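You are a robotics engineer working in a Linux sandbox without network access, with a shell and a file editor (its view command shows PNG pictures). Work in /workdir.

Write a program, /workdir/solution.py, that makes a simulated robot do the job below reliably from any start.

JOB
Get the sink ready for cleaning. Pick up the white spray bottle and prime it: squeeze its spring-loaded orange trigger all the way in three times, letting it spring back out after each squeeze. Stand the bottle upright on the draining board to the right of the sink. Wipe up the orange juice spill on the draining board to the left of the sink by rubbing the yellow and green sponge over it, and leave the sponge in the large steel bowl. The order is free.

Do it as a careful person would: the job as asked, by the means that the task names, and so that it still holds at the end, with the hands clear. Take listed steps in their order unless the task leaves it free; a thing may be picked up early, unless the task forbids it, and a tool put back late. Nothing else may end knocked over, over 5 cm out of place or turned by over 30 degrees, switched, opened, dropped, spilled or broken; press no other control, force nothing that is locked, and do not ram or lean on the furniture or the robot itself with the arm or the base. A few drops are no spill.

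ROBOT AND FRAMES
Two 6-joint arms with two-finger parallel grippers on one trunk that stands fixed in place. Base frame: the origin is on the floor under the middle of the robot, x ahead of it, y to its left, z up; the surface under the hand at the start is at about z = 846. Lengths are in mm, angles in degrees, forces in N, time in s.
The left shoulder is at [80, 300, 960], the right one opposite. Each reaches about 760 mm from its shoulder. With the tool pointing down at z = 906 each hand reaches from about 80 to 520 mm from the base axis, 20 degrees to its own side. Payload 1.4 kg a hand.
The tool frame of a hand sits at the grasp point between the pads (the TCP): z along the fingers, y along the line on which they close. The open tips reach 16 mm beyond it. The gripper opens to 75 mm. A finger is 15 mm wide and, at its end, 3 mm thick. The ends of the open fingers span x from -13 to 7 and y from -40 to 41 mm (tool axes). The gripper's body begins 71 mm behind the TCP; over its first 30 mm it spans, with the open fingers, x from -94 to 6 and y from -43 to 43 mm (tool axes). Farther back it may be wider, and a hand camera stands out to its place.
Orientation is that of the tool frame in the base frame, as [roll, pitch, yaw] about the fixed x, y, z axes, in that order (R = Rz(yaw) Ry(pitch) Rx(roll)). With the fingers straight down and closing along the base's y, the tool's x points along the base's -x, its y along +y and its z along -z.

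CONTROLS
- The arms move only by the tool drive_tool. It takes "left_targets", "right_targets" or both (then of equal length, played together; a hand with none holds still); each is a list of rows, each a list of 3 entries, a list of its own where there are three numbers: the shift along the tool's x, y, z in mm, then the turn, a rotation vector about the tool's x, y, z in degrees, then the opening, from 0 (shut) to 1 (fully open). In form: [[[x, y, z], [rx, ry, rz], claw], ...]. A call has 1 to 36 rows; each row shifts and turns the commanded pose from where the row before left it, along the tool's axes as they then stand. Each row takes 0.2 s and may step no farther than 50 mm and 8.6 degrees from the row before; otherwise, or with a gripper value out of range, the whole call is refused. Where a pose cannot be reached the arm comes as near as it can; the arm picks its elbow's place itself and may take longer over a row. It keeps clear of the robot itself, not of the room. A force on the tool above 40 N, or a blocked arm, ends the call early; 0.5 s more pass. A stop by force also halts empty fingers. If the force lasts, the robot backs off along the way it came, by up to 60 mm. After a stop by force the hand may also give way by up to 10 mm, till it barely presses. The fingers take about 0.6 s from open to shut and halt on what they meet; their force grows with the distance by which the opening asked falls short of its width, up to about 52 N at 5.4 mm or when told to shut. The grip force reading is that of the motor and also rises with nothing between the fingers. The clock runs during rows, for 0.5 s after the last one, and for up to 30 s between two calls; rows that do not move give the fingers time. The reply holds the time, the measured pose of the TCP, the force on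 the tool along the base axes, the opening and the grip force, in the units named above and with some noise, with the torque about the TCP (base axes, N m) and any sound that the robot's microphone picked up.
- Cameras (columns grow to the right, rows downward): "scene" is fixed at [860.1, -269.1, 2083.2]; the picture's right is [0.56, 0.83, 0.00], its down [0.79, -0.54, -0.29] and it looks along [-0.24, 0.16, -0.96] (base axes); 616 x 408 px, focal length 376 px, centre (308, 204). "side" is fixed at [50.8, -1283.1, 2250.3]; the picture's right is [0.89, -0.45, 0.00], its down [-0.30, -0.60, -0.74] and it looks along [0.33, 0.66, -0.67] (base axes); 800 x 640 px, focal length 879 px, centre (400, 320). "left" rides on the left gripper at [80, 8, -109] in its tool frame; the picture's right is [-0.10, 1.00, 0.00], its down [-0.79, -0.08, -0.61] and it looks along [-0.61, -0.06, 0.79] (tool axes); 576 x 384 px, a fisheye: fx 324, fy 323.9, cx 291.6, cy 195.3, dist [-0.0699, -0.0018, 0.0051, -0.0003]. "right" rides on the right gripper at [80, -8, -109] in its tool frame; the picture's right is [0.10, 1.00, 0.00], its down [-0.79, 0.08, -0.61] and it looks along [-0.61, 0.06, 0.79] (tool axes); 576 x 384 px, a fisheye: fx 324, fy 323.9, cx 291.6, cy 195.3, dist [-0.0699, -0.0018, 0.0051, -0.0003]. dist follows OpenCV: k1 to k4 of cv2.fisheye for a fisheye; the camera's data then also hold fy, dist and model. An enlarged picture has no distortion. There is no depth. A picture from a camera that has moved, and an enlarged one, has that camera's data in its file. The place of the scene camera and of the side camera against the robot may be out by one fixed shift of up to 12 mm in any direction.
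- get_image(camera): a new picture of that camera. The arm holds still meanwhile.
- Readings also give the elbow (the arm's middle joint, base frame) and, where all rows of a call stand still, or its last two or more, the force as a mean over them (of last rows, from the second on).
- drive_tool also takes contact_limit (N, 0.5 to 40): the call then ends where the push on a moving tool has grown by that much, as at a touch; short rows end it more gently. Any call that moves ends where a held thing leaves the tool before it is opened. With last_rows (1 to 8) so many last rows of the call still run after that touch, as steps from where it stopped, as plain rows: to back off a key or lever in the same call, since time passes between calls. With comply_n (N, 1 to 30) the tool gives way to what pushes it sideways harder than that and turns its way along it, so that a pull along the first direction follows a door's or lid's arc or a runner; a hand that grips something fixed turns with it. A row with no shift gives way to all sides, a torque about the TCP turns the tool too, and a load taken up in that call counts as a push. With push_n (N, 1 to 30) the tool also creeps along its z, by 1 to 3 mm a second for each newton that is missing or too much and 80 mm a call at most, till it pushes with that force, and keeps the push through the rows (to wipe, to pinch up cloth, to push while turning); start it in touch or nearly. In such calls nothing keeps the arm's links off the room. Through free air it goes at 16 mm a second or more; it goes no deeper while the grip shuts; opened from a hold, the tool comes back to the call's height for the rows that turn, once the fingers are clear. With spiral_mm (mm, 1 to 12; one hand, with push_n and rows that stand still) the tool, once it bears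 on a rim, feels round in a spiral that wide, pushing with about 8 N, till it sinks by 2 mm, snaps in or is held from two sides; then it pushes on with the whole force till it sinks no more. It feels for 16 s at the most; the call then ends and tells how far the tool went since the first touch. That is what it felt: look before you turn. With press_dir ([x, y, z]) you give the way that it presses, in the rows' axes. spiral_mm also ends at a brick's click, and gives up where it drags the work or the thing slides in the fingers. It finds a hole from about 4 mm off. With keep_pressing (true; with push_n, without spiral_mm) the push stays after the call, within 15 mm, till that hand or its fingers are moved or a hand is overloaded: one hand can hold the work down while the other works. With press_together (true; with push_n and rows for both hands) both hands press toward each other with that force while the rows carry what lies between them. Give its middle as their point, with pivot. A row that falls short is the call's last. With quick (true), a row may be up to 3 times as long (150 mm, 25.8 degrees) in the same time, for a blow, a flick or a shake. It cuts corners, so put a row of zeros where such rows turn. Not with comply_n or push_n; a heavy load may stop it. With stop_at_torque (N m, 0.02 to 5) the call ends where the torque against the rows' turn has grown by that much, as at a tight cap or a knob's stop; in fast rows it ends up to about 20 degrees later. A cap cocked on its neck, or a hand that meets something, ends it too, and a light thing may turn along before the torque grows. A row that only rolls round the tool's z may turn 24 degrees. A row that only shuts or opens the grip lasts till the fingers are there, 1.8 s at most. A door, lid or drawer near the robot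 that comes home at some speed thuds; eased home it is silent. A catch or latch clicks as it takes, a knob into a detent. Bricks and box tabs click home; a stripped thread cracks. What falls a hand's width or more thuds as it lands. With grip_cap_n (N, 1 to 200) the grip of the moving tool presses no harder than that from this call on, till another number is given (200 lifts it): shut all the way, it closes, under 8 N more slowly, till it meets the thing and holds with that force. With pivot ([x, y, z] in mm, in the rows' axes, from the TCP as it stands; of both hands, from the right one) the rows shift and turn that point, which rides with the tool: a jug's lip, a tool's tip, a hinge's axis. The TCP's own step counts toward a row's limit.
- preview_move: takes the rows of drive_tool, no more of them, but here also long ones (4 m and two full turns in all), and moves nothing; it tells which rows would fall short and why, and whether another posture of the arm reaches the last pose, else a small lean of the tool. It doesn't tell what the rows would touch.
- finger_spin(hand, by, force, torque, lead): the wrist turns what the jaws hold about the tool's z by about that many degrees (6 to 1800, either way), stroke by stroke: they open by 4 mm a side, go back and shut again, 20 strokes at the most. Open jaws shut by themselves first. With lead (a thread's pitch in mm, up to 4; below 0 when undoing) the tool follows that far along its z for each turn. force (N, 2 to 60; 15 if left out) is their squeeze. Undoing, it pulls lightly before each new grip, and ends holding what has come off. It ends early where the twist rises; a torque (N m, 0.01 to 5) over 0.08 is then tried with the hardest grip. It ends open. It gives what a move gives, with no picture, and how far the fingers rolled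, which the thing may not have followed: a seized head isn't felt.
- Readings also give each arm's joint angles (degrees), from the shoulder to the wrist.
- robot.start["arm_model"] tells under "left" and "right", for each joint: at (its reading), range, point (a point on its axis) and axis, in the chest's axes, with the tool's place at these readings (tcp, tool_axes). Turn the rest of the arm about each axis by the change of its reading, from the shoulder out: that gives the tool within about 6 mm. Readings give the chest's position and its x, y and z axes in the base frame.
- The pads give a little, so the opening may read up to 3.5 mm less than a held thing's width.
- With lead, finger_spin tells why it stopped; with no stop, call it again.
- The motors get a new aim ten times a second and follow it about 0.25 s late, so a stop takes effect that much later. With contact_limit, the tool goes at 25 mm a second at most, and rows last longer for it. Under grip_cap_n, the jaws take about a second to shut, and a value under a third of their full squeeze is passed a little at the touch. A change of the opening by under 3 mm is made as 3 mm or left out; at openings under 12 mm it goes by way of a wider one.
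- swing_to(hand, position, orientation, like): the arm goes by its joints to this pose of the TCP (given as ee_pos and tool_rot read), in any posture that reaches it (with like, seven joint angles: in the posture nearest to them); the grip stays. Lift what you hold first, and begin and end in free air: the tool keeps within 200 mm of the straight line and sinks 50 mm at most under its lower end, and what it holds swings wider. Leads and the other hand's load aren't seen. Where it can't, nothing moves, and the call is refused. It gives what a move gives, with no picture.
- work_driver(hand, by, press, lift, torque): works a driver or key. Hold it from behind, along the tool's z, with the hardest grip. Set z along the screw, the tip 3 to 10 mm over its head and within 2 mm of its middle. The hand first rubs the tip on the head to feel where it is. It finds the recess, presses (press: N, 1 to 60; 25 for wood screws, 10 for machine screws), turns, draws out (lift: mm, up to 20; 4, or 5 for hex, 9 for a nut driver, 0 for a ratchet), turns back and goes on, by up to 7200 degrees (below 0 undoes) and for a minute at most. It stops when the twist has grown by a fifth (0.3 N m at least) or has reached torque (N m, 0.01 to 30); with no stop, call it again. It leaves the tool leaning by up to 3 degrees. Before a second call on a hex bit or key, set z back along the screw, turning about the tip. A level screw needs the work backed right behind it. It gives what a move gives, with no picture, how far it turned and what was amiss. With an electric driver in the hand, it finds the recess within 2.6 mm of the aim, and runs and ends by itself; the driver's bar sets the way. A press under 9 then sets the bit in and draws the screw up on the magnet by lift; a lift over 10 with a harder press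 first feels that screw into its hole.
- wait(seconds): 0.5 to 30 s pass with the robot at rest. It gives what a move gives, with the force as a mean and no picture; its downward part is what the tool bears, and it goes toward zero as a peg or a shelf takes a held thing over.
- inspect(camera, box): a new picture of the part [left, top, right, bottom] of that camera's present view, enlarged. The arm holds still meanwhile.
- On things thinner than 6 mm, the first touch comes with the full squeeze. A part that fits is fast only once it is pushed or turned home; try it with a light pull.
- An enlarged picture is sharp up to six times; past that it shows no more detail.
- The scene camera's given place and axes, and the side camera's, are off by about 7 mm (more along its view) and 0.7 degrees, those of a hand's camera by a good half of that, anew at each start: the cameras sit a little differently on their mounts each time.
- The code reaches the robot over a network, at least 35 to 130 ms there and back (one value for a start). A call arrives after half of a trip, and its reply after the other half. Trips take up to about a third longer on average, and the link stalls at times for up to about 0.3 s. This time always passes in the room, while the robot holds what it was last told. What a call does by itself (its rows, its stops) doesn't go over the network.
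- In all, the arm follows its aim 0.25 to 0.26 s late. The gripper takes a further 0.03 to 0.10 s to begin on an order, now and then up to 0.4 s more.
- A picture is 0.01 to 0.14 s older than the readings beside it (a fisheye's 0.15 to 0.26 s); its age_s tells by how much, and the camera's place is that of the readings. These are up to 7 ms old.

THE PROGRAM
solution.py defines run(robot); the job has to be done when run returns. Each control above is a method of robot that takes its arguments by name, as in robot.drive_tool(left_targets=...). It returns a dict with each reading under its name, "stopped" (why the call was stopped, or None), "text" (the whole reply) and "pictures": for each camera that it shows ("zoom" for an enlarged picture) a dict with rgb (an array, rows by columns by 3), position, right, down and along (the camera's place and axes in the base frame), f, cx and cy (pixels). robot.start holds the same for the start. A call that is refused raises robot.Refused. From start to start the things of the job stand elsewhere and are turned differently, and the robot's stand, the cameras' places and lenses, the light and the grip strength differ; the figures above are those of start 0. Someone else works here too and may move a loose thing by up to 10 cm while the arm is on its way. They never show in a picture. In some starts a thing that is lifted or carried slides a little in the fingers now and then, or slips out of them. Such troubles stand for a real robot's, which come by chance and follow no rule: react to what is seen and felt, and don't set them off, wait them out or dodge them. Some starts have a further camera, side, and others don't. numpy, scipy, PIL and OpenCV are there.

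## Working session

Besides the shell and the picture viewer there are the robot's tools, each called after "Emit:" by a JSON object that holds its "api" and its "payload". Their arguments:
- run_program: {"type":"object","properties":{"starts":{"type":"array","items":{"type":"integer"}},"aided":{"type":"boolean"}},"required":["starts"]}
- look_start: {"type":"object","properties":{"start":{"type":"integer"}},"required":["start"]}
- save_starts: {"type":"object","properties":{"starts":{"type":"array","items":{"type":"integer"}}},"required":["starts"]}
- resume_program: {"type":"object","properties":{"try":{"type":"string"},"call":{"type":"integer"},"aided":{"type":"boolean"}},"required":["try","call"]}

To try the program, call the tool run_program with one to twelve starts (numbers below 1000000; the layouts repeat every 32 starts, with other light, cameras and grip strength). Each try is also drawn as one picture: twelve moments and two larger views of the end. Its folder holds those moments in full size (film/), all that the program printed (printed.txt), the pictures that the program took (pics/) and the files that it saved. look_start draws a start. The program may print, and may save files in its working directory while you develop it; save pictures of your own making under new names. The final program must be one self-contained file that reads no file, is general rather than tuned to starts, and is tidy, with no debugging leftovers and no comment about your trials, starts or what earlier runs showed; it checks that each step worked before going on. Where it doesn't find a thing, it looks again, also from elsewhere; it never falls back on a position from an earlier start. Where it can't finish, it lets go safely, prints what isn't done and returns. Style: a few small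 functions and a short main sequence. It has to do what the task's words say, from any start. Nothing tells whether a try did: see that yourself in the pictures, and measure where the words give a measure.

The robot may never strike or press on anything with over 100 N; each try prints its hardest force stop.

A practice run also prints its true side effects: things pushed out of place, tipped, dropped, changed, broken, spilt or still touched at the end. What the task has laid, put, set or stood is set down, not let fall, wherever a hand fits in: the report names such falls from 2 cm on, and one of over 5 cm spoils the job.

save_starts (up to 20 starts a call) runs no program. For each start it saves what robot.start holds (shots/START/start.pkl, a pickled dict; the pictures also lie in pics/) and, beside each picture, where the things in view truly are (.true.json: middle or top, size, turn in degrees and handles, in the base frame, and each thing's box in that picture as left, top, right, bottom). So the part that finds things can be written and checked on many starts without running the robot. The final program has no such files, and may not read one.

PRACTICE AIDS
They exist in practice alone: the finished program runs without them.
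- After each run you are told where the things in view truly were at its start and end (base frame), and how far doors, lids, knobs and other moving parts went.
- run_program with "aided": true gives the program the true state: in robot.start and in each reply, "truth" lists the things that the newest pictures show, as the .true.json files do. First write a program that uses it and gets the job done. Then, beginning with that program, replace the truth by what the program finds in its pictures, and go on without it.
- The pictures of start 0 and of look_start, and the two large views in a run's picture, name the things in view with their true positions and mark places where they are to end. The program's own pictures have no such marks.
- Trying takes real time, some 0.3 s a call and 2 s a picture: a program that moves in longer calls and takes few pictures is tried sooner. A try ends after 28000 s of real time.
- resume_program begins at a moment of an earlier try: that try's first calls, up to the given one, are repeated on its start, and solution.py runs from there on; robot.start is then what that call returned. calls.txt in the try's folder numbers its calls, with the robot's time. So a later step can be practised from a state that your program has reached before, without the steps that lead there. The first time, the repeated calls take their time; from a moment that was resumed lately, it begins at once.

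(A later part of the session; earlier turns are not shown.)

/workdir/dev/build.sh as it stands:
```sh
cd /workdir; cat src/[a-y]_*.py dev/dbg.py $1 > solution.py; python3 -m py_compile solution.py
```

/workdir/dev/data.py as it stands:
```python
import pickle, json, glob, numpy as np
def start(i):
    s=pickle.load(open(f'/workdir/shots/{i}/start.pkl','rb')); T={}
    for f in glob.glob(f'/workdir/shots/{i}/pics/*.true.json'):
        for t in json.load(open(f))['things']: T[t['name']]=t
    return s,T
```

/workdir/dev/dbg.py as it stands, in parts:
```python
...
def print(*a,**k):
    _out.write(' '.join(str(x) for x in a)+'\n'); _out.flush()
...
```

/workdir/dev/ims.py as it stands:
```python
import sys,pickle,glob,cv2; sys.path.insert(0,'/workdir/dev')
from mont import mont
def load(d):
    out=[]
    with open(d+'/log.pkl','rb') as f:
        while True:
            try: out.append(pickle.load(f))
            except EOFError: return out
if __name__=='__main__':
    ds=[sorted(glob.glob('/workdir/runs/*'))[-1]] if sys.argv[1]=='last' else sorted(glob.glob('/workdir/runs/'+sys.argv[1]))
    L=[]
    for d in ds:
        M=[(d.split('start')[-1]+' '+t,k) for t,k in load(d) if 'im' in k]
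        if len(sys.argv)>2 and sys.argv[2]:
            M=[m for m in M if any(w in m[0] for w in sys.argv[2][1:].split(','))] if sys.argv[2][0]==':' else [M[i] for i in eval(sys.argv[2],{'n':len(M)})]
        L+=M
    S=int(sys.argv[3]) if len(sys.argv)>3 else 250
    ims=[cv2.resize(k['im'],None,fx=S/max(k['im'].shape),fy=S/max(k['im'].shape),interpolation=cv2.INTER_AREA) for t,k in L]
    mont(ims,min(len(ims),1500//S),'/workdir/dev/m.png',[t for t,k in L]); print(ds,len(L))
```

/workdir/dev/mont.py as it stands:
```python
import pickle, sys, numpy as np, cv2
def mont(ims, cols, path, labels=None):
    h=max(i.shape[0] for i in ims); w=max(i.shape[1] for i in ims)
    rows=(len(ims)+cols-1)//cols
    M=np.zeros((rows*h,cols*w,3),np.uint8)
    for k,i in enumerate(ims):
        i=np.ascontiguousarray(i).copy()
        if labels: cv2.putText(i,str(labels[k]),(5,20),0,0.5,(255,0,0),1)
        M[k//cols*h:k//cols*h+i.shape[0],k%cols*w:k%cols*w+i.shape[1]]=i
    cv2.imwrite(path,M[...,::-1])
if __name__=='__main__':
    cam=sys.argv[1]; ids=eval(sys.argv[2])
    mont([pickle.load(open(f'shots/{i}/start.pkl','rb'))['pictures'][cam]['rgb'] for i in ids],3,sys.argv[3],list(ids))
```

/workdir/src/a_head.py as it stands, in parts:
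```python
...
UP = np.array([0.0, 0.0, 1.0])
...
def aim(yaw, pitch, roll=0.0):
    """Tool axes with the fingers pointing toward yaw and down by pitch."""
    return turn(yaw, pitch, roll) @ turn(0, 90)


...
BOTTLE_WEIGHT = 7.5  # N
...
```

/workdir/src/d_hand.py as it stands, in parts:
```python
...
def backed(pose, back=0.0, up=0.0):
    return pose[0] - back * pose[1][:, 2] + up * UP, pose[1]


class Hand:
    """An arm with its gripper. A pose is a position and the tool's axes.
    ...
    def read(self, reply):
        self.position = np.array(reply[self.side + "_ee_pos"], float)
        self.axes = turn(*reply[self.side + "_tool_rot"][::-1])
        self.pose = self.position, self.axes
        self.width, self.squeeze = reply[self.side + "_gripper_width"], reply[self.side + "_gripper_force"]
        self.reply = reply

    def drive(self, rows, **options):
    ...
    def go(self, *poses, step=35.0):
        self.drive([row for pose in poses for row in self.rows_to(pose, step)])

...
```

```bash
cd /workdir && sed -E 's/ w[0-9.]+ g[0-9.]+//; s/ +/ /g; s/.stops so far: [0-9]+.,? ?//; s/\(right hand\): the arm was//' runs/016_start8/dbg.txt | cut -c1-150
```

```text
 r t129.9 n17 p[ 542.5 1.8 1021.4] e[35.9 23.1 -0.6] lag[11.2 7. 91. ] [ -0. -15.3 -0.7] f[ 8. 4.8 -3.9] 
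lift ok
 r t131.1 n3 p[ 542.2 1.8 1020.9] e[35.9 23.2 -0.4] lag[11.5 7. 91.5] [ -0. -15.4 -0.9] f[ 4.6 2.6 -6.8] 
paused
 r t132.4 n4 p[ 539.4 0.6 1004.1] e[35.8 22.5 -0.5] lag[16.2 9.3 83. ] [ 0.1 -14.6 -0.7] f[ 4. 1.2 -5.3] 
down25 ok
 r t133.4 n2 p[ 539.8 0.5 1012.8] e[35.9 23.6 -0.4] lag[13.9 8.3 99.6] [ -0. -15.8 -0.9] f[ -1.8 -1.7 -11.5] 
up ok
 r t134.1 n1 p[ 540.3 0.8 1016. ] e[35.8 23.4 -0.4] lag[13.1 7.9 99.5] [ 0.1 -15.6 -0.8] f[ 0.1 -0.7 -11.6] 
small ok
 r t134.9 n1 p[ 540.4 1.2 1015.7] e[35.9 23.3 -0.4] lag[13.5 7.7 93.7] [ -0. -15.5 -0.8] f[-2.9 -2.7 -9. ] 
small down ok
 r t135.6 n1 p[ 540.4 1.4 1010.2] e[35.8 22.4 -0.5] lag[14.6 8.2 84. ] [ 0.1 -14.5 -0.7] f[ 5.7 3.1 -4.8] 
down15 ok
 r t136.9 n3 p[ 542.6 2.6 1024.6] e[35.9 22.7 -0.5] lag[11.1 6.2 87.8] [ -0. -14.9 -0.8] f[ 9.9 4.6 -4.6] 
updown ok
 r t137.8 n2 p[ 540.9 -13.4 1020.3] e[36. 23.3 -0.2] lag[13.2 2. 90.7] [ -0.2 -15.3 -1.7] f[ 5.8 4.7 -7.1] 
side ok
 r t138.8 n2 p[ 538.3 -0.4 1029.7] e[35.9 22.2 -0.4] lag[15.4 9.2 82.7] [ -0. -14.4 -0.8] f[ -6.3 -5.1 -10.5] 
back ok
 r t140.2 n4 p[ 541. 1.4 1080.3] e[36. 22.7 -0.4] lag[ 7.9 4.6 92.2] [ -0.2 -14.9 -0.9] f[ -6.1 -4.2 -14.2] 
up60 ok
 r t142.8 n8 p[ 531. -4.9 1004. ] e[35.9 27.6 -0.5] lag[0. 0. 0.] [0. 0. 0.] f[ 1.9 0.8 -3.7] ['stopped in row 8  blocked; the commanded pose is now t
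down60 BLOCKED
 r t143.8 n2 p[ 531. -5. 1003.8] e[35.9 27.6 -0.5] lag[0. 0.1 0.2] [0. 0. 0.] f[ 2.8 1.4 -3.4] []
 r t146.2 n7 p[529. -6.7 997.6] e[35.9 27.6 0.3] lag[0. 0. 0.] [0. 0. 0.] f[ 1.8 1.6 -3.8] ['stopped in row 7  blocked; the commanded pose is now the 
again
 r t148.1 n4 p[526.9 -7.5 996.2] e[36. 27.9 0.6] lag[0. 0. 0.] [0. 0. 0.] f[ 1.4 1.6 -5.4] ['stopped in row 4  blocked; the commanded pose is now the 
small BLOCKED
 r t149.1 n2 p[527.1 -7.6 996. ] e[36. 27.9 0.6] lag[-0.2 0.1 0.2] [0. 0. 0.] f[ 1. 0.7 -4.7] []
 r t151.7 n8 p[526.6 -8.1 991.4] e[36.2 28.3 0.7] lag[0. 0. 0.] [0. 0. 0.] f[ 2.1 0.1 -5.7] ['stopped in row 8  blocked; the commanded pose is now the
again
 r t155.2 n12 p[527.4 -7.6 973.5] e[36.2 28.2 0.6] lag[0. 0. 0.] [0. 0. 0.] f[-0.4 -0.5 -5.1] ['stopped in row 12  blocked; the commanded pose is now 
```

```bash
cd /workdir && cat > dev/e9.py <<'E'
def run(robot):
    R=Hand(robot,'right'); R.claw=0; R.force=BOTTLE_WEIGHT*UP
    P=(np.array([540.,0,1060]),aim(36,22))
    def q(): print('   q',np.array(R.reply['right_joint angles']),R.reply['right_ft_torque'])
    def t(name,*poses,step=20):
        try: R.go(*poses,step=step); print(name,'ok'); q(); return True
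        except Trouble as e:
            print(name,'BLOCKED'); q(); print(R.reply['text'][:700])
            R.read(robot.wait(seconds=3)); print('waited',R.position); q()
            for k in range(4):
                try: R.drive([[(np.array([0,0,6.])@R.command[1]).tolist(),[0,0,0],0]]); q()
                except Trouble: print('blocked again'); q()
            raise SystemError
    try:
        t('lift',R.goal,backed(R.goal,0,35),P)
        R.read(robot.wait(seconds=20)); print('waited',R.position); q()
        for k in (20,40,60): t('down',backed(P,0,-k),step=8)
        t('up',P)
        t('down60 fast',backed(P,0,-60))
        t('up',P)
        t('down60 slow',backed(P,0,-60),step=8)
        t('up',P)
        t('down60 slower',backed(P,0,-60),step=4)
    except SystemError: pass
E
sh dev/build.sh dev/e9.py
```

```text
(no output)
```

Emit:
{"api": "resume_program", "payload": {"try": "runs/015_start8", "call": 70}}

```text
start 8: the program ran to its end; ended at 159 s after 8 calls; force stops 0; side effects: spray is still touched; sponge was laid on the spill, not wiped over it; picture: runs/017_start8/film.png
truly, at the start (base frame, mm): spray bottle middle [620.0, 104.0, 832.0], turned 28.0 degrees; spray bottle trigger middle [587.0, 87.0, 922.0], turned to -0.0 degrees (shut 0.0, open 20.0); right draining board top [655.0, -285.0, 846.0], turned -90.0 degrees; sponge middle [467.0, 526.0, 863.0]; large steel bowl middle [725.0, 521.0, 919.0], turned -90.0 degrees; black cupboard door middle [371.0, 381.0, 473.0], turned to 0.0 degrees (shut 0.0, open 92.0); white cupboard door middle [371.0, -161.0, 473.0], turned to 0.0 degrees (shut 0.0, open 110.0)
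truly, at the end (base frame, mm): spray bottle middle [520.0, -11.0, 886.0], turned -144.0 degrees; spray bottle trigger middle [551.0, 13.0, 976.0], turned to -0.0 degrees (shut 0.0, open 20.0); right draining board top [655.0, -285.0, 846.0], turned -90.0 degrees; sponge middle [467.0, 526.0, 863.0]; large steel bowl middle [725.0, 521.0, 919.0], turned -90.0 degrees; stop cock middle [253.0, 702.0, 1160.0], turned to 90.0 degrees (shut 0.0, open 90.0)
truly, parts that move: spray bottle trigger turns from 0 (shut) to 20 (open) degrees: -0 at the start, -0 to -0 on the way, -0 at the end; black cupboard door turns from 0 (shut) to 92 (open) degrees: 0 at the start, 0 to 0 on the way, 0 at the end; white cupboard door turns from 0 (shut) to 110 (open) degrees: 0 at the start, 0 to 0 on the way, 0 at the end; stop cock turns from 0 (shut) to 90 (open) degrees: 90 at the start, 90 to 90 on the way, 90 at the end; tap lever turns from 0 (shut) to 90 (open) degrees: 0 at the start, 0 to 0 on the way, 0 at the end
```

```bash
cd /workdir && sed -E 's/ w[0-9.]+ g[0-9.]+//; s/ +/ /g; s/.stops so far: [0-9]+.,? ?//; s/\(right hand\): the arm was//' runs/017_start8/dbg.txt | grep -v '^left' | cut -c1-170
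```

```text
 r t129.9 n17 p[ 543.5 3.7 1054.1] e[36. 22.3 -0.6] lag[ 7.8 3.7 88.5] [ -0.1 -14.5 -0.7] f[ 2.4 1.1 -8.9] 
lift ok
 q [31. 20.9 0. 87.6 3.9 85.4 -2.5] [0.14, -0.19, 0.04]
waited [ 541.9 3.9 1053.5]
 q [31.1 20.8 0. 87.7 4. 85.4 -2.4] [0.08, -0.12, 0.01]
 r t152.1 n3 p[ 531.9 -4. 1003.9] e[36. 28.9 -0.5] lag[0. 0. 0.] [0. 0. 0.] f[ 3.7 0.8 -2.8] ['stopped in row 3  blocked; the commanded pose is now the measured one']
down BLOCKED
 q [31. 22.3 0. 91.9 4.8 85.7 -2.9] [0.15, -0.36, 0.04]
time: 152.1
right_ee_pos: [531.9, -4.0, 1003.9]
right_tool_rot: [-179.1, 61.1, -143.0]
right_ft_force: [3.7, 0.8, -2.8]
right_ft_torque: [0.15, -0.36, 0.04]
right_gripper_width: 23.8
right_gripper_force: 50.0
right_joint angles: [31.0, 22.3, 0.0, 91.9, 4.8, 85.7, -2.9]
right_elbow: [163.0, -238.1, 1203.9]
right joints allow a turn about the tool's z of: [120.0, -110.0]
chest position: [0.1, 0.1, 960.2]
chest 
waited [ 531.8 -4.1 1003.2]
 q [31. 22.3 0. 91.9 4.8 85.7 -2.9] [0.15, -0.27, 0.05]
 r t156.4 n1 p[ 531.8 -4.2 1003.5] e[36. 29. -0.5] lag[0.1 0.2 0.4] [ 0. -0.1 0. ] f[ 0.7 -0.3 -6.2] []
 q [31. 22.3 0. 91.9 4.8 85.7 -2.9] [0.28, -0.47, 0.02]
 r t157.2 n1 p[ 531.2 -4.7 1003.6] e[35.9 29.2 -0.5] lag[0.7 0.7 0.3] [ 0.1 -0.3 0. ] f[-2.7 -1.7 -9. ] []
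 q [31. 22.3 0. 91.7 5.3 85.7 -2.9] [0.33, -0.53, 0.03]
 r t157.9 n1 p[ 529.8 -5.7 1004.5] e[36. 30.2 -0.5] lag[ 2.1 1.7 -0.6] [-0. -1.3 -0. ] f[ -3.7 -3. -10.1] []
 q [31. 22.3 0. 90.7 7.3 85.7 -3. ] [0.31, -0.51, 0.04]
 r t158.7 n1 p[ 528.4 -7. 1006. ] e[36. 31. -0.4] lag[ 3.5 3. -2.1] [-0. -2.1 -0.1] f[ 1. 1. -11.] []
 q [31. 22.3 0. 89.9 9. 85.8 -3. ] [0.34, -0.56, 0.03]
```

```bash
cd /workdir && for s in 1 4; do echo start $s; grep -B3 -A3 "stopped in.*left the tool" runs/015_start$s/dbg.txt | grep -v TROUBLE | sed -E 's/ +/ /g; s/stopped in row/STOP/; s/\((left|right) hand.*//' | cut -c1-165; done; python3 dev/ims.py '015_start[015]' ':sponge' 200
```

```text
start 1
 r t112.8 n1 p[529. -89.7 955.1] e[16.2 39.8 0.3] lag[-0.5 -0.6 -2.5] [ 0.2 0.3 -0.3] w75.0 g0.3 f[2.4 3. 3.1] 
 r t117.4 n2 p[528.2 -91.2 953.7] e[16.1 40.1 -0.1] lag[ 0.3 0.9 -1.1] [ 0.4 -0. 0.1] w24.1 g15.3 f[0.3 0.6 0.5] {'grip_cap_n': 12} 
 r t118.4 n2 p[528.3 -91.3 953.6] e[16.1 40.1 -0.1] lag[ 0.2 1. -1. ] [ 0.4 -0. 0.1] w23.9 g57.9 f[-0.4 1. 0.1] {'grip_cap_n': 200} 
 r t120.8 n10 p[ 532.3 -108.7 1064.7] e[25. 29.4 -0.5] lag[0. 0. 0.] [0. 0. 0.] w0.0 g45.0 f[-0.3 1.1 0.5] ['STOP 7 
 l t122.6 n2 p[ 276.3 296.5 1040.6] e[ 2.2 59.7 1.9] lag[0. 0. 0.] [0. 0. 0.] w75.0 g0.1 f[-1. -0.2 -0.3] {'grip_cap_n': 200} 
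 r t124.8 n2 p[ 532.3 -108.8 1064.8] e[25.1 29.4 -0.4] lag[-0.1 0.1 0. ] [-0.1 -0. -0.1] w75.0 g0.1 f[-1.5 -0.3 -1. ] {'grip_cap_n': 200} 
 r t126.2 n4 p[ 473. -135.7 1103.5] e[24.9 29.1 -0.4] lag[-4. -2.4 0.6] [ 0.1 0.3 -0.1] w75.0 g0.1 f[3.9 2. 2.8] 
--
sponge left score 3156 [373. 342.5 877.6] yaw 87.5 in tool [ 6. -1.1 60.4] truth [376.0, 363.0, 862.0] None None
 l t256.4 n4 p[374.6 329.7 889.4] e[87.1 54. -0.6] lag[-4.7 2.6 -5.2] [1. 0. 1.5] w75.0 g0.1 f[-0.2 -1.6 1.1] 
 l t257.2 n1 p[373.2 333.2 886.8] e[87.7 54. -0. ] lag[-4.9 1.3 -3.3] [0.7 0. 1.4] w75.0 g0.1 f[-3.1 0.6 0.2] 
 l t258.8 n2 p[373.9 334.7 889.8] e[87.3 53.1 0. ] lag[0. 0. 0.] [0. 0. 0.] w29.2 g4.8 f[-0.8 -0.1 -0.1] {'grip_cap_n': 200} ['STOP 1 
 l t261.1 n4 p[375.8 337.5 878.7] e[85.3 52.3 -2.1] lag[ -6.1 -0.8 -18.9] [2.9 0.8 3.5] w29.4 g7.3 f[-1.3 -2. 11.3] 
 l t262.5 n4 p[377.7 340.9 869.1] e[83.8 49.5 -2.7] lag[ -8. -4.2 -34.3] [4.4 3.6 4.1] w30.0 g9.9 f[-3.7 -3.6 20.9] 
 l t263.9 n4 p[377.3 344.7 861.9] e[83.7 47. -0.9] lag[ -7.6 -8. -52.1] [4.5 6.1 2.3] w30.2 g12.1 f[-6.9 -6.9 32.5] 
--
sponge left score 3082 [374.9 350.1 877.9] yaw 85.6 in tool [ 3.6 -1.5 63.4] truth [379.0, 370.0, 862.0] None None
 l t297.9 n5 p[376.5 338.5 889.3] e[84.8 53.8 -0.7] lag[-3.2 1.9 -5.3] [1.4 0.3 1.6] w75.0 g0.0 f[-1.6 -0.7 1.3] 
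 l t298.6 n1 p[374.5 340.5 887. ] e[86.1 53.8 0.5] lag[-3. 1.2 -3.3] [0.8 0.4 0.9] w75.0 g0.2 f[-1.7 -0.8 1.2] 
 l t300.6 n2 p[375.3 341.8 889.5] e[85.7 53.1 0.1] lag[0. 0. 0.] [0. 0. 0.] w28.1 g5.1 f[ 0.5 -1.1 0. ] {'grip_cap_n': 200} ['STOP 2 
 l t302.9 n4 p[378.1 343.8 879.4] e[84.1 52.4 -1.4] lag[ -5.4 -0.4 -20.1] [2.8 0.9 3. ] w28.6 g7.7 f[-1.7 -2. 11.5] 
 l t304.8 n4 p[379.5 347.9 869.8] e[83.4 49.8 -1.2] lag[ -6.8 -4.5 -35.5] [3.5 3.5 2.7] w29.8 g10.0 f[-2.9 -5.3 20.8] 
 l t306.2 n4 p[379. 350.7 862.8] e[83.2 47.5 -0.2] lag[ -6.3 -7.3 -53.5] [3.7 5.8 1.8] w30.0 g11.3 f[-7.1 -7.2 31.3] 
--
sponge left score 3141 [376.4 357.5 878.5] yaw 80.3 in tool [ 3.7 -0.8 61.2] truth [381.0, 378.0, 862.0] None None
 l t341.2 n4 p[377.2 348.9 891. ] e[80.4 53.6 -0.4] lag[-4.7 -1.2 -5.6] [1.2 0.5 1.6] w75.0 g0.1 f[-0.3 -0.3 2.6] 
 l t342.0 n1 p[373.2 348.7 888. ] e[81. 53.7 0.7] lag[-2.6 -2. -3.8] [0.5 0.7 0.9] w75.0 g0.0 f[ 0.8 -0.1 1.4] 
 l t343.6 n2 p[375.2 349.4 890.7] e[79.9 53.1 -0.1] lag[0. 0. 0.] [0. 0. 0.] w30.4 g4.2 f[0.2 0.4 1.3] {'grip_cap_n': 200} ['STOP 1 
 l t344.3 n1 p[375.3 349. 890.8] e[79.8 53.1 -0.1] lag[0. 0. 0.] [0. 0. 0.] w28.3 g4.8 f[ 1.1 -0.3 1.3] ['STOP 1 
start 4
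 l t48.4 n1 p[699.1 109.2 952.4] e[ 9.9 22.1 -0.2] lag[ 1. 1.3 -4.3] [0.3 0.5 0.7] w74.9 g0.0 f[-14.5 5.8 -0.7] 
 l t52.8 n2 p[700. 111. 954.2] e[10.4 22.1 0.1] lag[ 0.1 -0.5 -6.1] [-0.2 0.5 0.4] w26.2 g9.6 f[-2.4 -0.1 0.4] {'grip_cap_n': 12} 
 l t54.4 n2 p[701.3 105.8 954.6] e[ 8.9 22.1 -2.1] lag[-1.2 4.7 -6.5] [1.3 0.5 2.7] w24.1 g48.6 f[-2.4 0.2 1.6] {'grip_cap_n': 200} 
 l t57.9 n15 p[ 606.5 22.8 1054.5] e[15.6 14.8 -8. ] lag[0. 0. 0.] [0. 0. 0.] w0.0 g39.5 f[-0.3 -0.9 1.1] ['STOP 12 
 l t60.2 n2 p[ 606.4 22.7 1054.4] e[15.7 14.8 -8. ] lag[0.1 0.2 0. ] [0. 0. 0.] w74.9 g0.1 f[-0.5 1.5 0. ] {'grip_cap_n': 200} 
 l t61.7 n4 p[ 535.1 -0.5 1071.3] e[15.4 15. -8. ] lag[-3.1 2.5 3.6] [ 0.3 -0.1 -0.1] w74.9 g0.0 f[ 4.1 -4. 1.5] 
 l t62.9 n3 p[ 531. 4. 1157.7] e[15.3 14.8 -8.2] lag[ 1. -2. -2.8] [0.3 0. 0.2] w74.9 g0.0 f[-7.3 9.7 -7.2] 
--
 r t101.4 n1 p[621.2 70.6 970.3] e[24.7 22.2 -0.4] lag[ 1.3 -1.9 9.1] [ 0.2 -1.2 0.3] w74.9 g0.1 f[11.7 7.8 0.2] 
 r t105.8 n2 p[622.2 68.7 969.1] e[24.6 22.1 0. ] lag[ 0.3 0. 10.3] [ 0.3 -1.1 -0.1] w24.8 g12.7 f[1.9 2.6 0.4] {'grip_cap_n': 12} 
 r t106.8 n2 p[621.3 70.4 969.5] e[24.9 22.1 0.7] lag[ 1.2 -1.7 9.9] [ 0. -1. -0.8] w24.1 g50.6 f[1.5 0.9 0. ] {'grip_cap_n': 200} 
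 r t108.8 n14 p[ 617.7 49.6 1120.1] e[27.6 5.5 2. ] lag[0. 0. 0.] [0. 0. 0.] w0.0 g39.8 f[1.4 1.3 1.3] ['STOP 7 
 l t110.9 n2 p[ 282.1 299.9 1041.7] e[ 0.5 59.7 0. ] lag[0. 0. 0.] [0. 0. 0.] w74.9 g0.1 f[0.6 0.1 0. ] {'grip_cap_n': 200} 
 r t113.3 n2 p[ 617.5 50. 1120.5] e[27.6 5.5 2.1] lag[-0.1 0.1 0. ] [0. 0. 0.] w74.9 g0.1 f[0.6 0.1 0. ] {'grip_cap_n': 200} 
 r t114.8 n4 p[ 549.4 12.1 1120.2] e[27.7 6.4 1.9] lag[-2.6 1.1 8. ] [-0.1 -0.9 0.1] w74.9 g0.0 f[8. 4.5 2.5] 
['/workdir/runs/015_start0', '/workdir/runs/015_start1', '/workdir/runs/015_start5'] 39
```

View /workdir/dev/m.png

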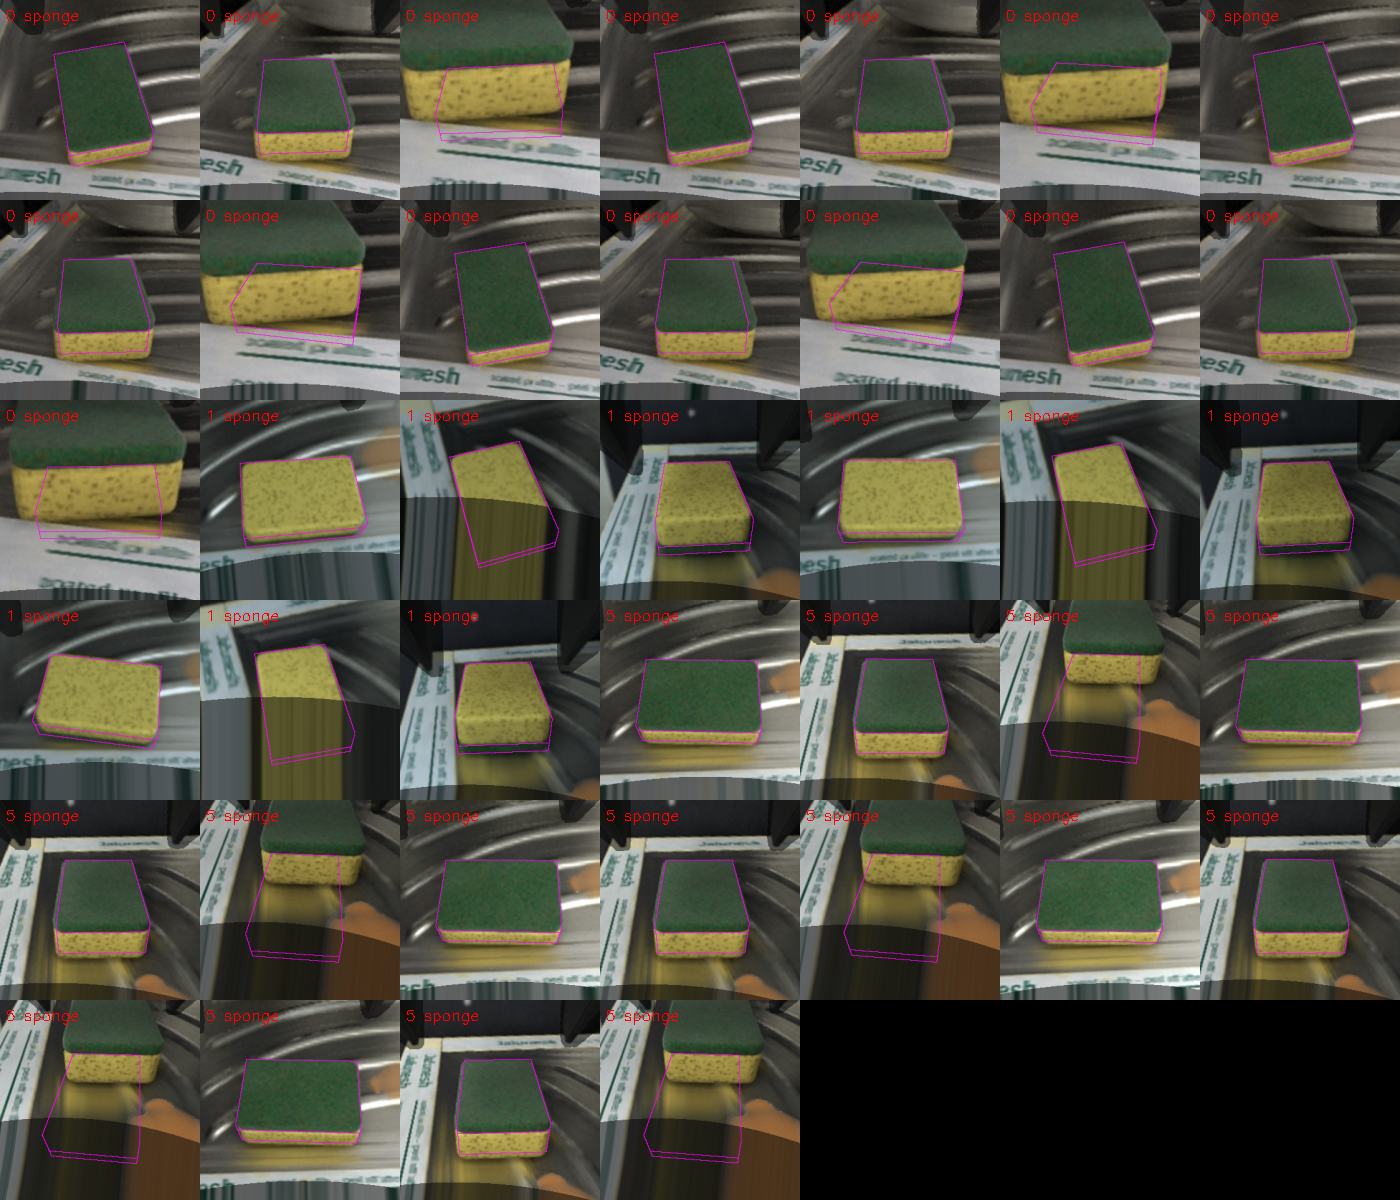

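```bash
cd /workdir && sed -n '1,/^stood/p' runs/015_start0/dbg.txt | grep -E "^  l|^over|^sight|^sink" | sed -E 's/ +/ /g' | cut -c1-150; sed -n '/STOP\|stopped in row 12/,/stopped in row 7/p' runs/015_start4/dbg.txt | grep -E "^s" | cut -c1-150; python3 - <<'E'
import sys; sys.path.insert(0,'dev')
from data import start
s,T=start(0); m=s['arm_model']['left']
print(m if len(str(m))<1500 else str(m)[:1500])
E
```

```text
 l t1.0 n2 p[339.2 303.6 907.4] e[63.6 89.8 63.4] lag[-1.8 -1. 3.6] [-18.6 -0.1 -18.4] w75.0 g0.0 f[ 5.5 -1.7 0.4] 
 l t2.5 n5 p[ 281.5 300.2 1038.5] e[ 0.2 60.1 0.3] lag[-1.5 -0.2 1.5] [-0.2 -0.1 -0.3] w75.0 g0.0 f[0.4 1.7 1.5] 
sink [(array([650., 8., 868.]), np.float32(0.76126677)), (array([638., 4., 844.]), np.float32(0.71850693))] {'name': 'right draining board', 'top': [6
 l t9.6 n6 p[ 384.5 403.5 1167.6] e[ 3.3 48. 0. ] lag[-0.5 2.5 0.7] [-0.3 0. -0. ] w75.0 g0.1 f[-3.3 -4.6 -7.1] 
 l t14.7 n6 p[ 280.7 298.5 1039.8] e[-0.9 60. -0.7] lag[-0.7 1.5 0.2] [0.9 0. 0.7] w75.0 g0.1 f[-0.4 -0.7 -0.6] 
 l t29.4 n13 p[ 553. 170.8 1045.4] e[-83.3 22.7 0.1] lag[ 0.4 -2.7 -0.4] [-0.6 -0.7 -0.1] w75.0 g0.2 f[-11.1 -2.2 -3.7] 
 l t30.4 n2 p[ 541.3 166.6 1016.3] e[-84.2 22.2 -2.6] lag[ 12.1 1.5 -21.3] [ 0.3 -0.2 2.6] w75.0 g0.0 f[2.4 0.6 7.8] 
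sight left score 581 [549.3 28.2 910.5] yaw -96.6 in tool [ 45.8 -3.8 167.9] truth [551.0, 31.0, 832.0] 82.0 0
 l t34.9 n4 p[547.2 110.5 981. ] e[-83.5 21.8 1.8] lag[-5.4 -3.8 -2.6] [-1.1 0.2 -1.8] w75.0 g0.1 f[7.2 2.2 3.2] 
 l t35.6 n1 p[544.6 107.6 979.7] e[-84. 22.2 1.3] lag[-7. -3.9 -3.4] [-1.5 -0.1 -2.8] w75.0 g0.0 f[1.8 1.6 1.3] 
sight left score 710 [548.2 21.1 912.3] yaw -97.4 in tool [ 29.7 -5.9 105.4] truth [551.0, 31.0, 832.0] 82.0 0
 l t39.0 n3 p[541.7 54.8 965.6] e[-86.1 21.6 -0.9] lag[-0.7 0.3 -4.5] [-0.3 0.5 -0.6] w75.0 g0.0 f[-9.5 0.2 -1.3] 
 l t39.9 n1 p[543.1 54.9 961.8] e[-86. 21.9 -0.7] lag[ 0.7 2.8 -2.5] [ 0.2 0.5 -0.1] w75.0 g0.0 f[ 6.7 -0.2 1.7] 
sight left score 751 [549.4 23.6 914.2] yaw -97.6 in tool [32.1 2.7 47.8] truth [551.0, 31.0, 832.0] 82.0 0
 l t43.8 n2 p[544.6 23.2 949.1] e[-86.3 22.2 -0.5] lag[ 3.4 0. -2.9] [ 0.3 0.2 -0.2] w75.0 g0.0 f[2.8 0.4 0.7] 
 l t44.5 n1 p[547.4 23.8 949.5] e[-85.6 22.3 -0.1] lag[ 4.4 -0.2 -2.4] [ 0.2 -0. -0.2] w75.0 g0.1 f[-4.2 1.6 -1.9] 
sight left score 718 [549.7 25.4 915.2] yaw -96.2 in tool [32.2 2.3 11.8] truth [551.0, 31.0, 832.0] 82.0 0
 l t47.9 n1 p[549.8 24.6 944.4] e[-84.6 22.4 -0.8] lag[2.3 0.8 3.7] [ 0.5 -0.1 0.5] w75.0 g0.1 f[ 5. -0.2 0. ] 
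 l t48.6 n1 p[550.3 25.4 945.3] e[-84.2 22.2 -0.4] lag[1.7 0.7 8.2] [ 0.4 -0.2 0.7] w75.0 g0.0 f[ 6.1 -1. -0.9] 
 l t53.0 n2 p[551.2 26.7 947. ] e[-83.9 22.2 -0.2] lag[ 0.8 -0.6 6.5] [ 0.1 -0.2 0.5] w24.5 g14.8 f[ 2.4 -1. 0.7] {'grip_cap_n': 12} 
 l t54.4 n2 p[550. 26.5 947.1] e[-84.2 22.3 -0.5] lag[ 2. -0.4 6.4] [ 0.4 -0.3 0.8] w24.0 g51.9 f[-2.4 -0.2 -0.2] {'grip_cap_n': 200} 
 l t61.3 n31 p[551.4 -53.1 992.6] e[17.4 21.5 -0.9] lag[ 9.1 -0.2 51. ] [ 0.9 -6.1 -7.7] w24.0 g51.5 f[-2.8 3.3 -7.1] 
over [551.4 -53.1 992.6] bottle [[548.0, -53.0, 872.0], -164.0, 1] sponge [442.0, 448.0, 864.0] [875.0, 876.0, 852.0, 851.0] bowl [[717.0, 417.0, 919.
 l t62.7 n4 p[551.5 -53.3 966.2] e[17.5 21.5 -0.8] lag[10.5 -1.7 52.5] [ 0.8 -6.2 -7.8] w24.0 g52.0 f[ 1.7 -2.5 -5.8] 
 l t64.0 n4 p[553.1 -54. 952. ] e[17.4 20.9 -0.9] lag[10.3 -2.5 41.6] [ 0.9 -5.5 -7.7] w24.0 g52.4 f[ 1.2 -1.8 -2.1] 
 l t65.4 n4 p[557.2 -51.2 949.9] e[18.7 18.2 -1.6] lag[ 7.5 -6.7 18.6] [-0.3 -2.9 -7. ] w24.0 g51.9 f[ 3. -4.6 2.1] 
 l t67.8 n9 p[560. -49.3 950.2] e[18.7 20.9 -0.9] lag[-2.8 -1.9 -2.3] [-0.7 1.1 0.9] w24.0 g51.7 f[-5.2 8.1 -3.5] 
survey right score 832 [633.2  77.2 939.8] yaw 14.5 in tool [-126.6   39.8  222. ] truth [623.0, 62.0, 832.0] -167.0 0
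sight right score 477 [637.5  80.2 935.4] yaw 12.5 in tool [ 43.6   1.8 154.2] truth [623.0, 62.0, 832.0] -167.0 0
sight right score 711 [631.   75.1 936.3] yaw 11.7 in tool [35.9 -2.8 90.8] truth [623.0, 62.0, 832.0] -167.0 0
sight right score 794 [627.3  73.2 934.3] yaw 12.0 in tool [41.3 -1.8 50.3] truth [623.0, 62.0, 832.0] -167.0 0
sight right score 815 [620.6  69.9 934. ] yaw 12.6 in tool [38.2 -0.6  6.3] truth [623.0, 62.0, 832.0] -167.0 0
{'at': [-0.32, 26.6, 0.0, 93.19, 60.05, 90.2, -0.3], 'range': [[-148.0, 173.0], [-88.0, 118.0], [0.0, 0.0], [2.0, 175.0], [-88.0, 88.0], [2.0, 178.0], [-118.0, 118.0]], 'point': [[60.0, 300.0, -40.9], [80.0, 300.1, 0.0], [80.0, 300.1, 0.0], [198.2, 300.8, 236.1], [440.6, 302.1, 166.4], [480.3, 302.4, 92.5], [440.9, 302.3, 57.1]], 'axis': [[0.0, 0.0, -1.0], [-0.0056, 1.0, 0.0], [0.0, 0.0, 0.0], [-0.0056, 1.0, 0.0], [-0.0056, 1.0, 0.0], [1.0, 0.0056, 0.0028], [-0.0028, -0.0035, 1.0]], 'slides': [False, False, False, False, False, False, False], 'tcp': [397.3, 302.7, -74.0], 'tool_axes': [[-1.0, -0.0004, -0.0028], [-0.0004, 1.0, 0.0035], [0.0028, 0.0035, -1.0]]}
```

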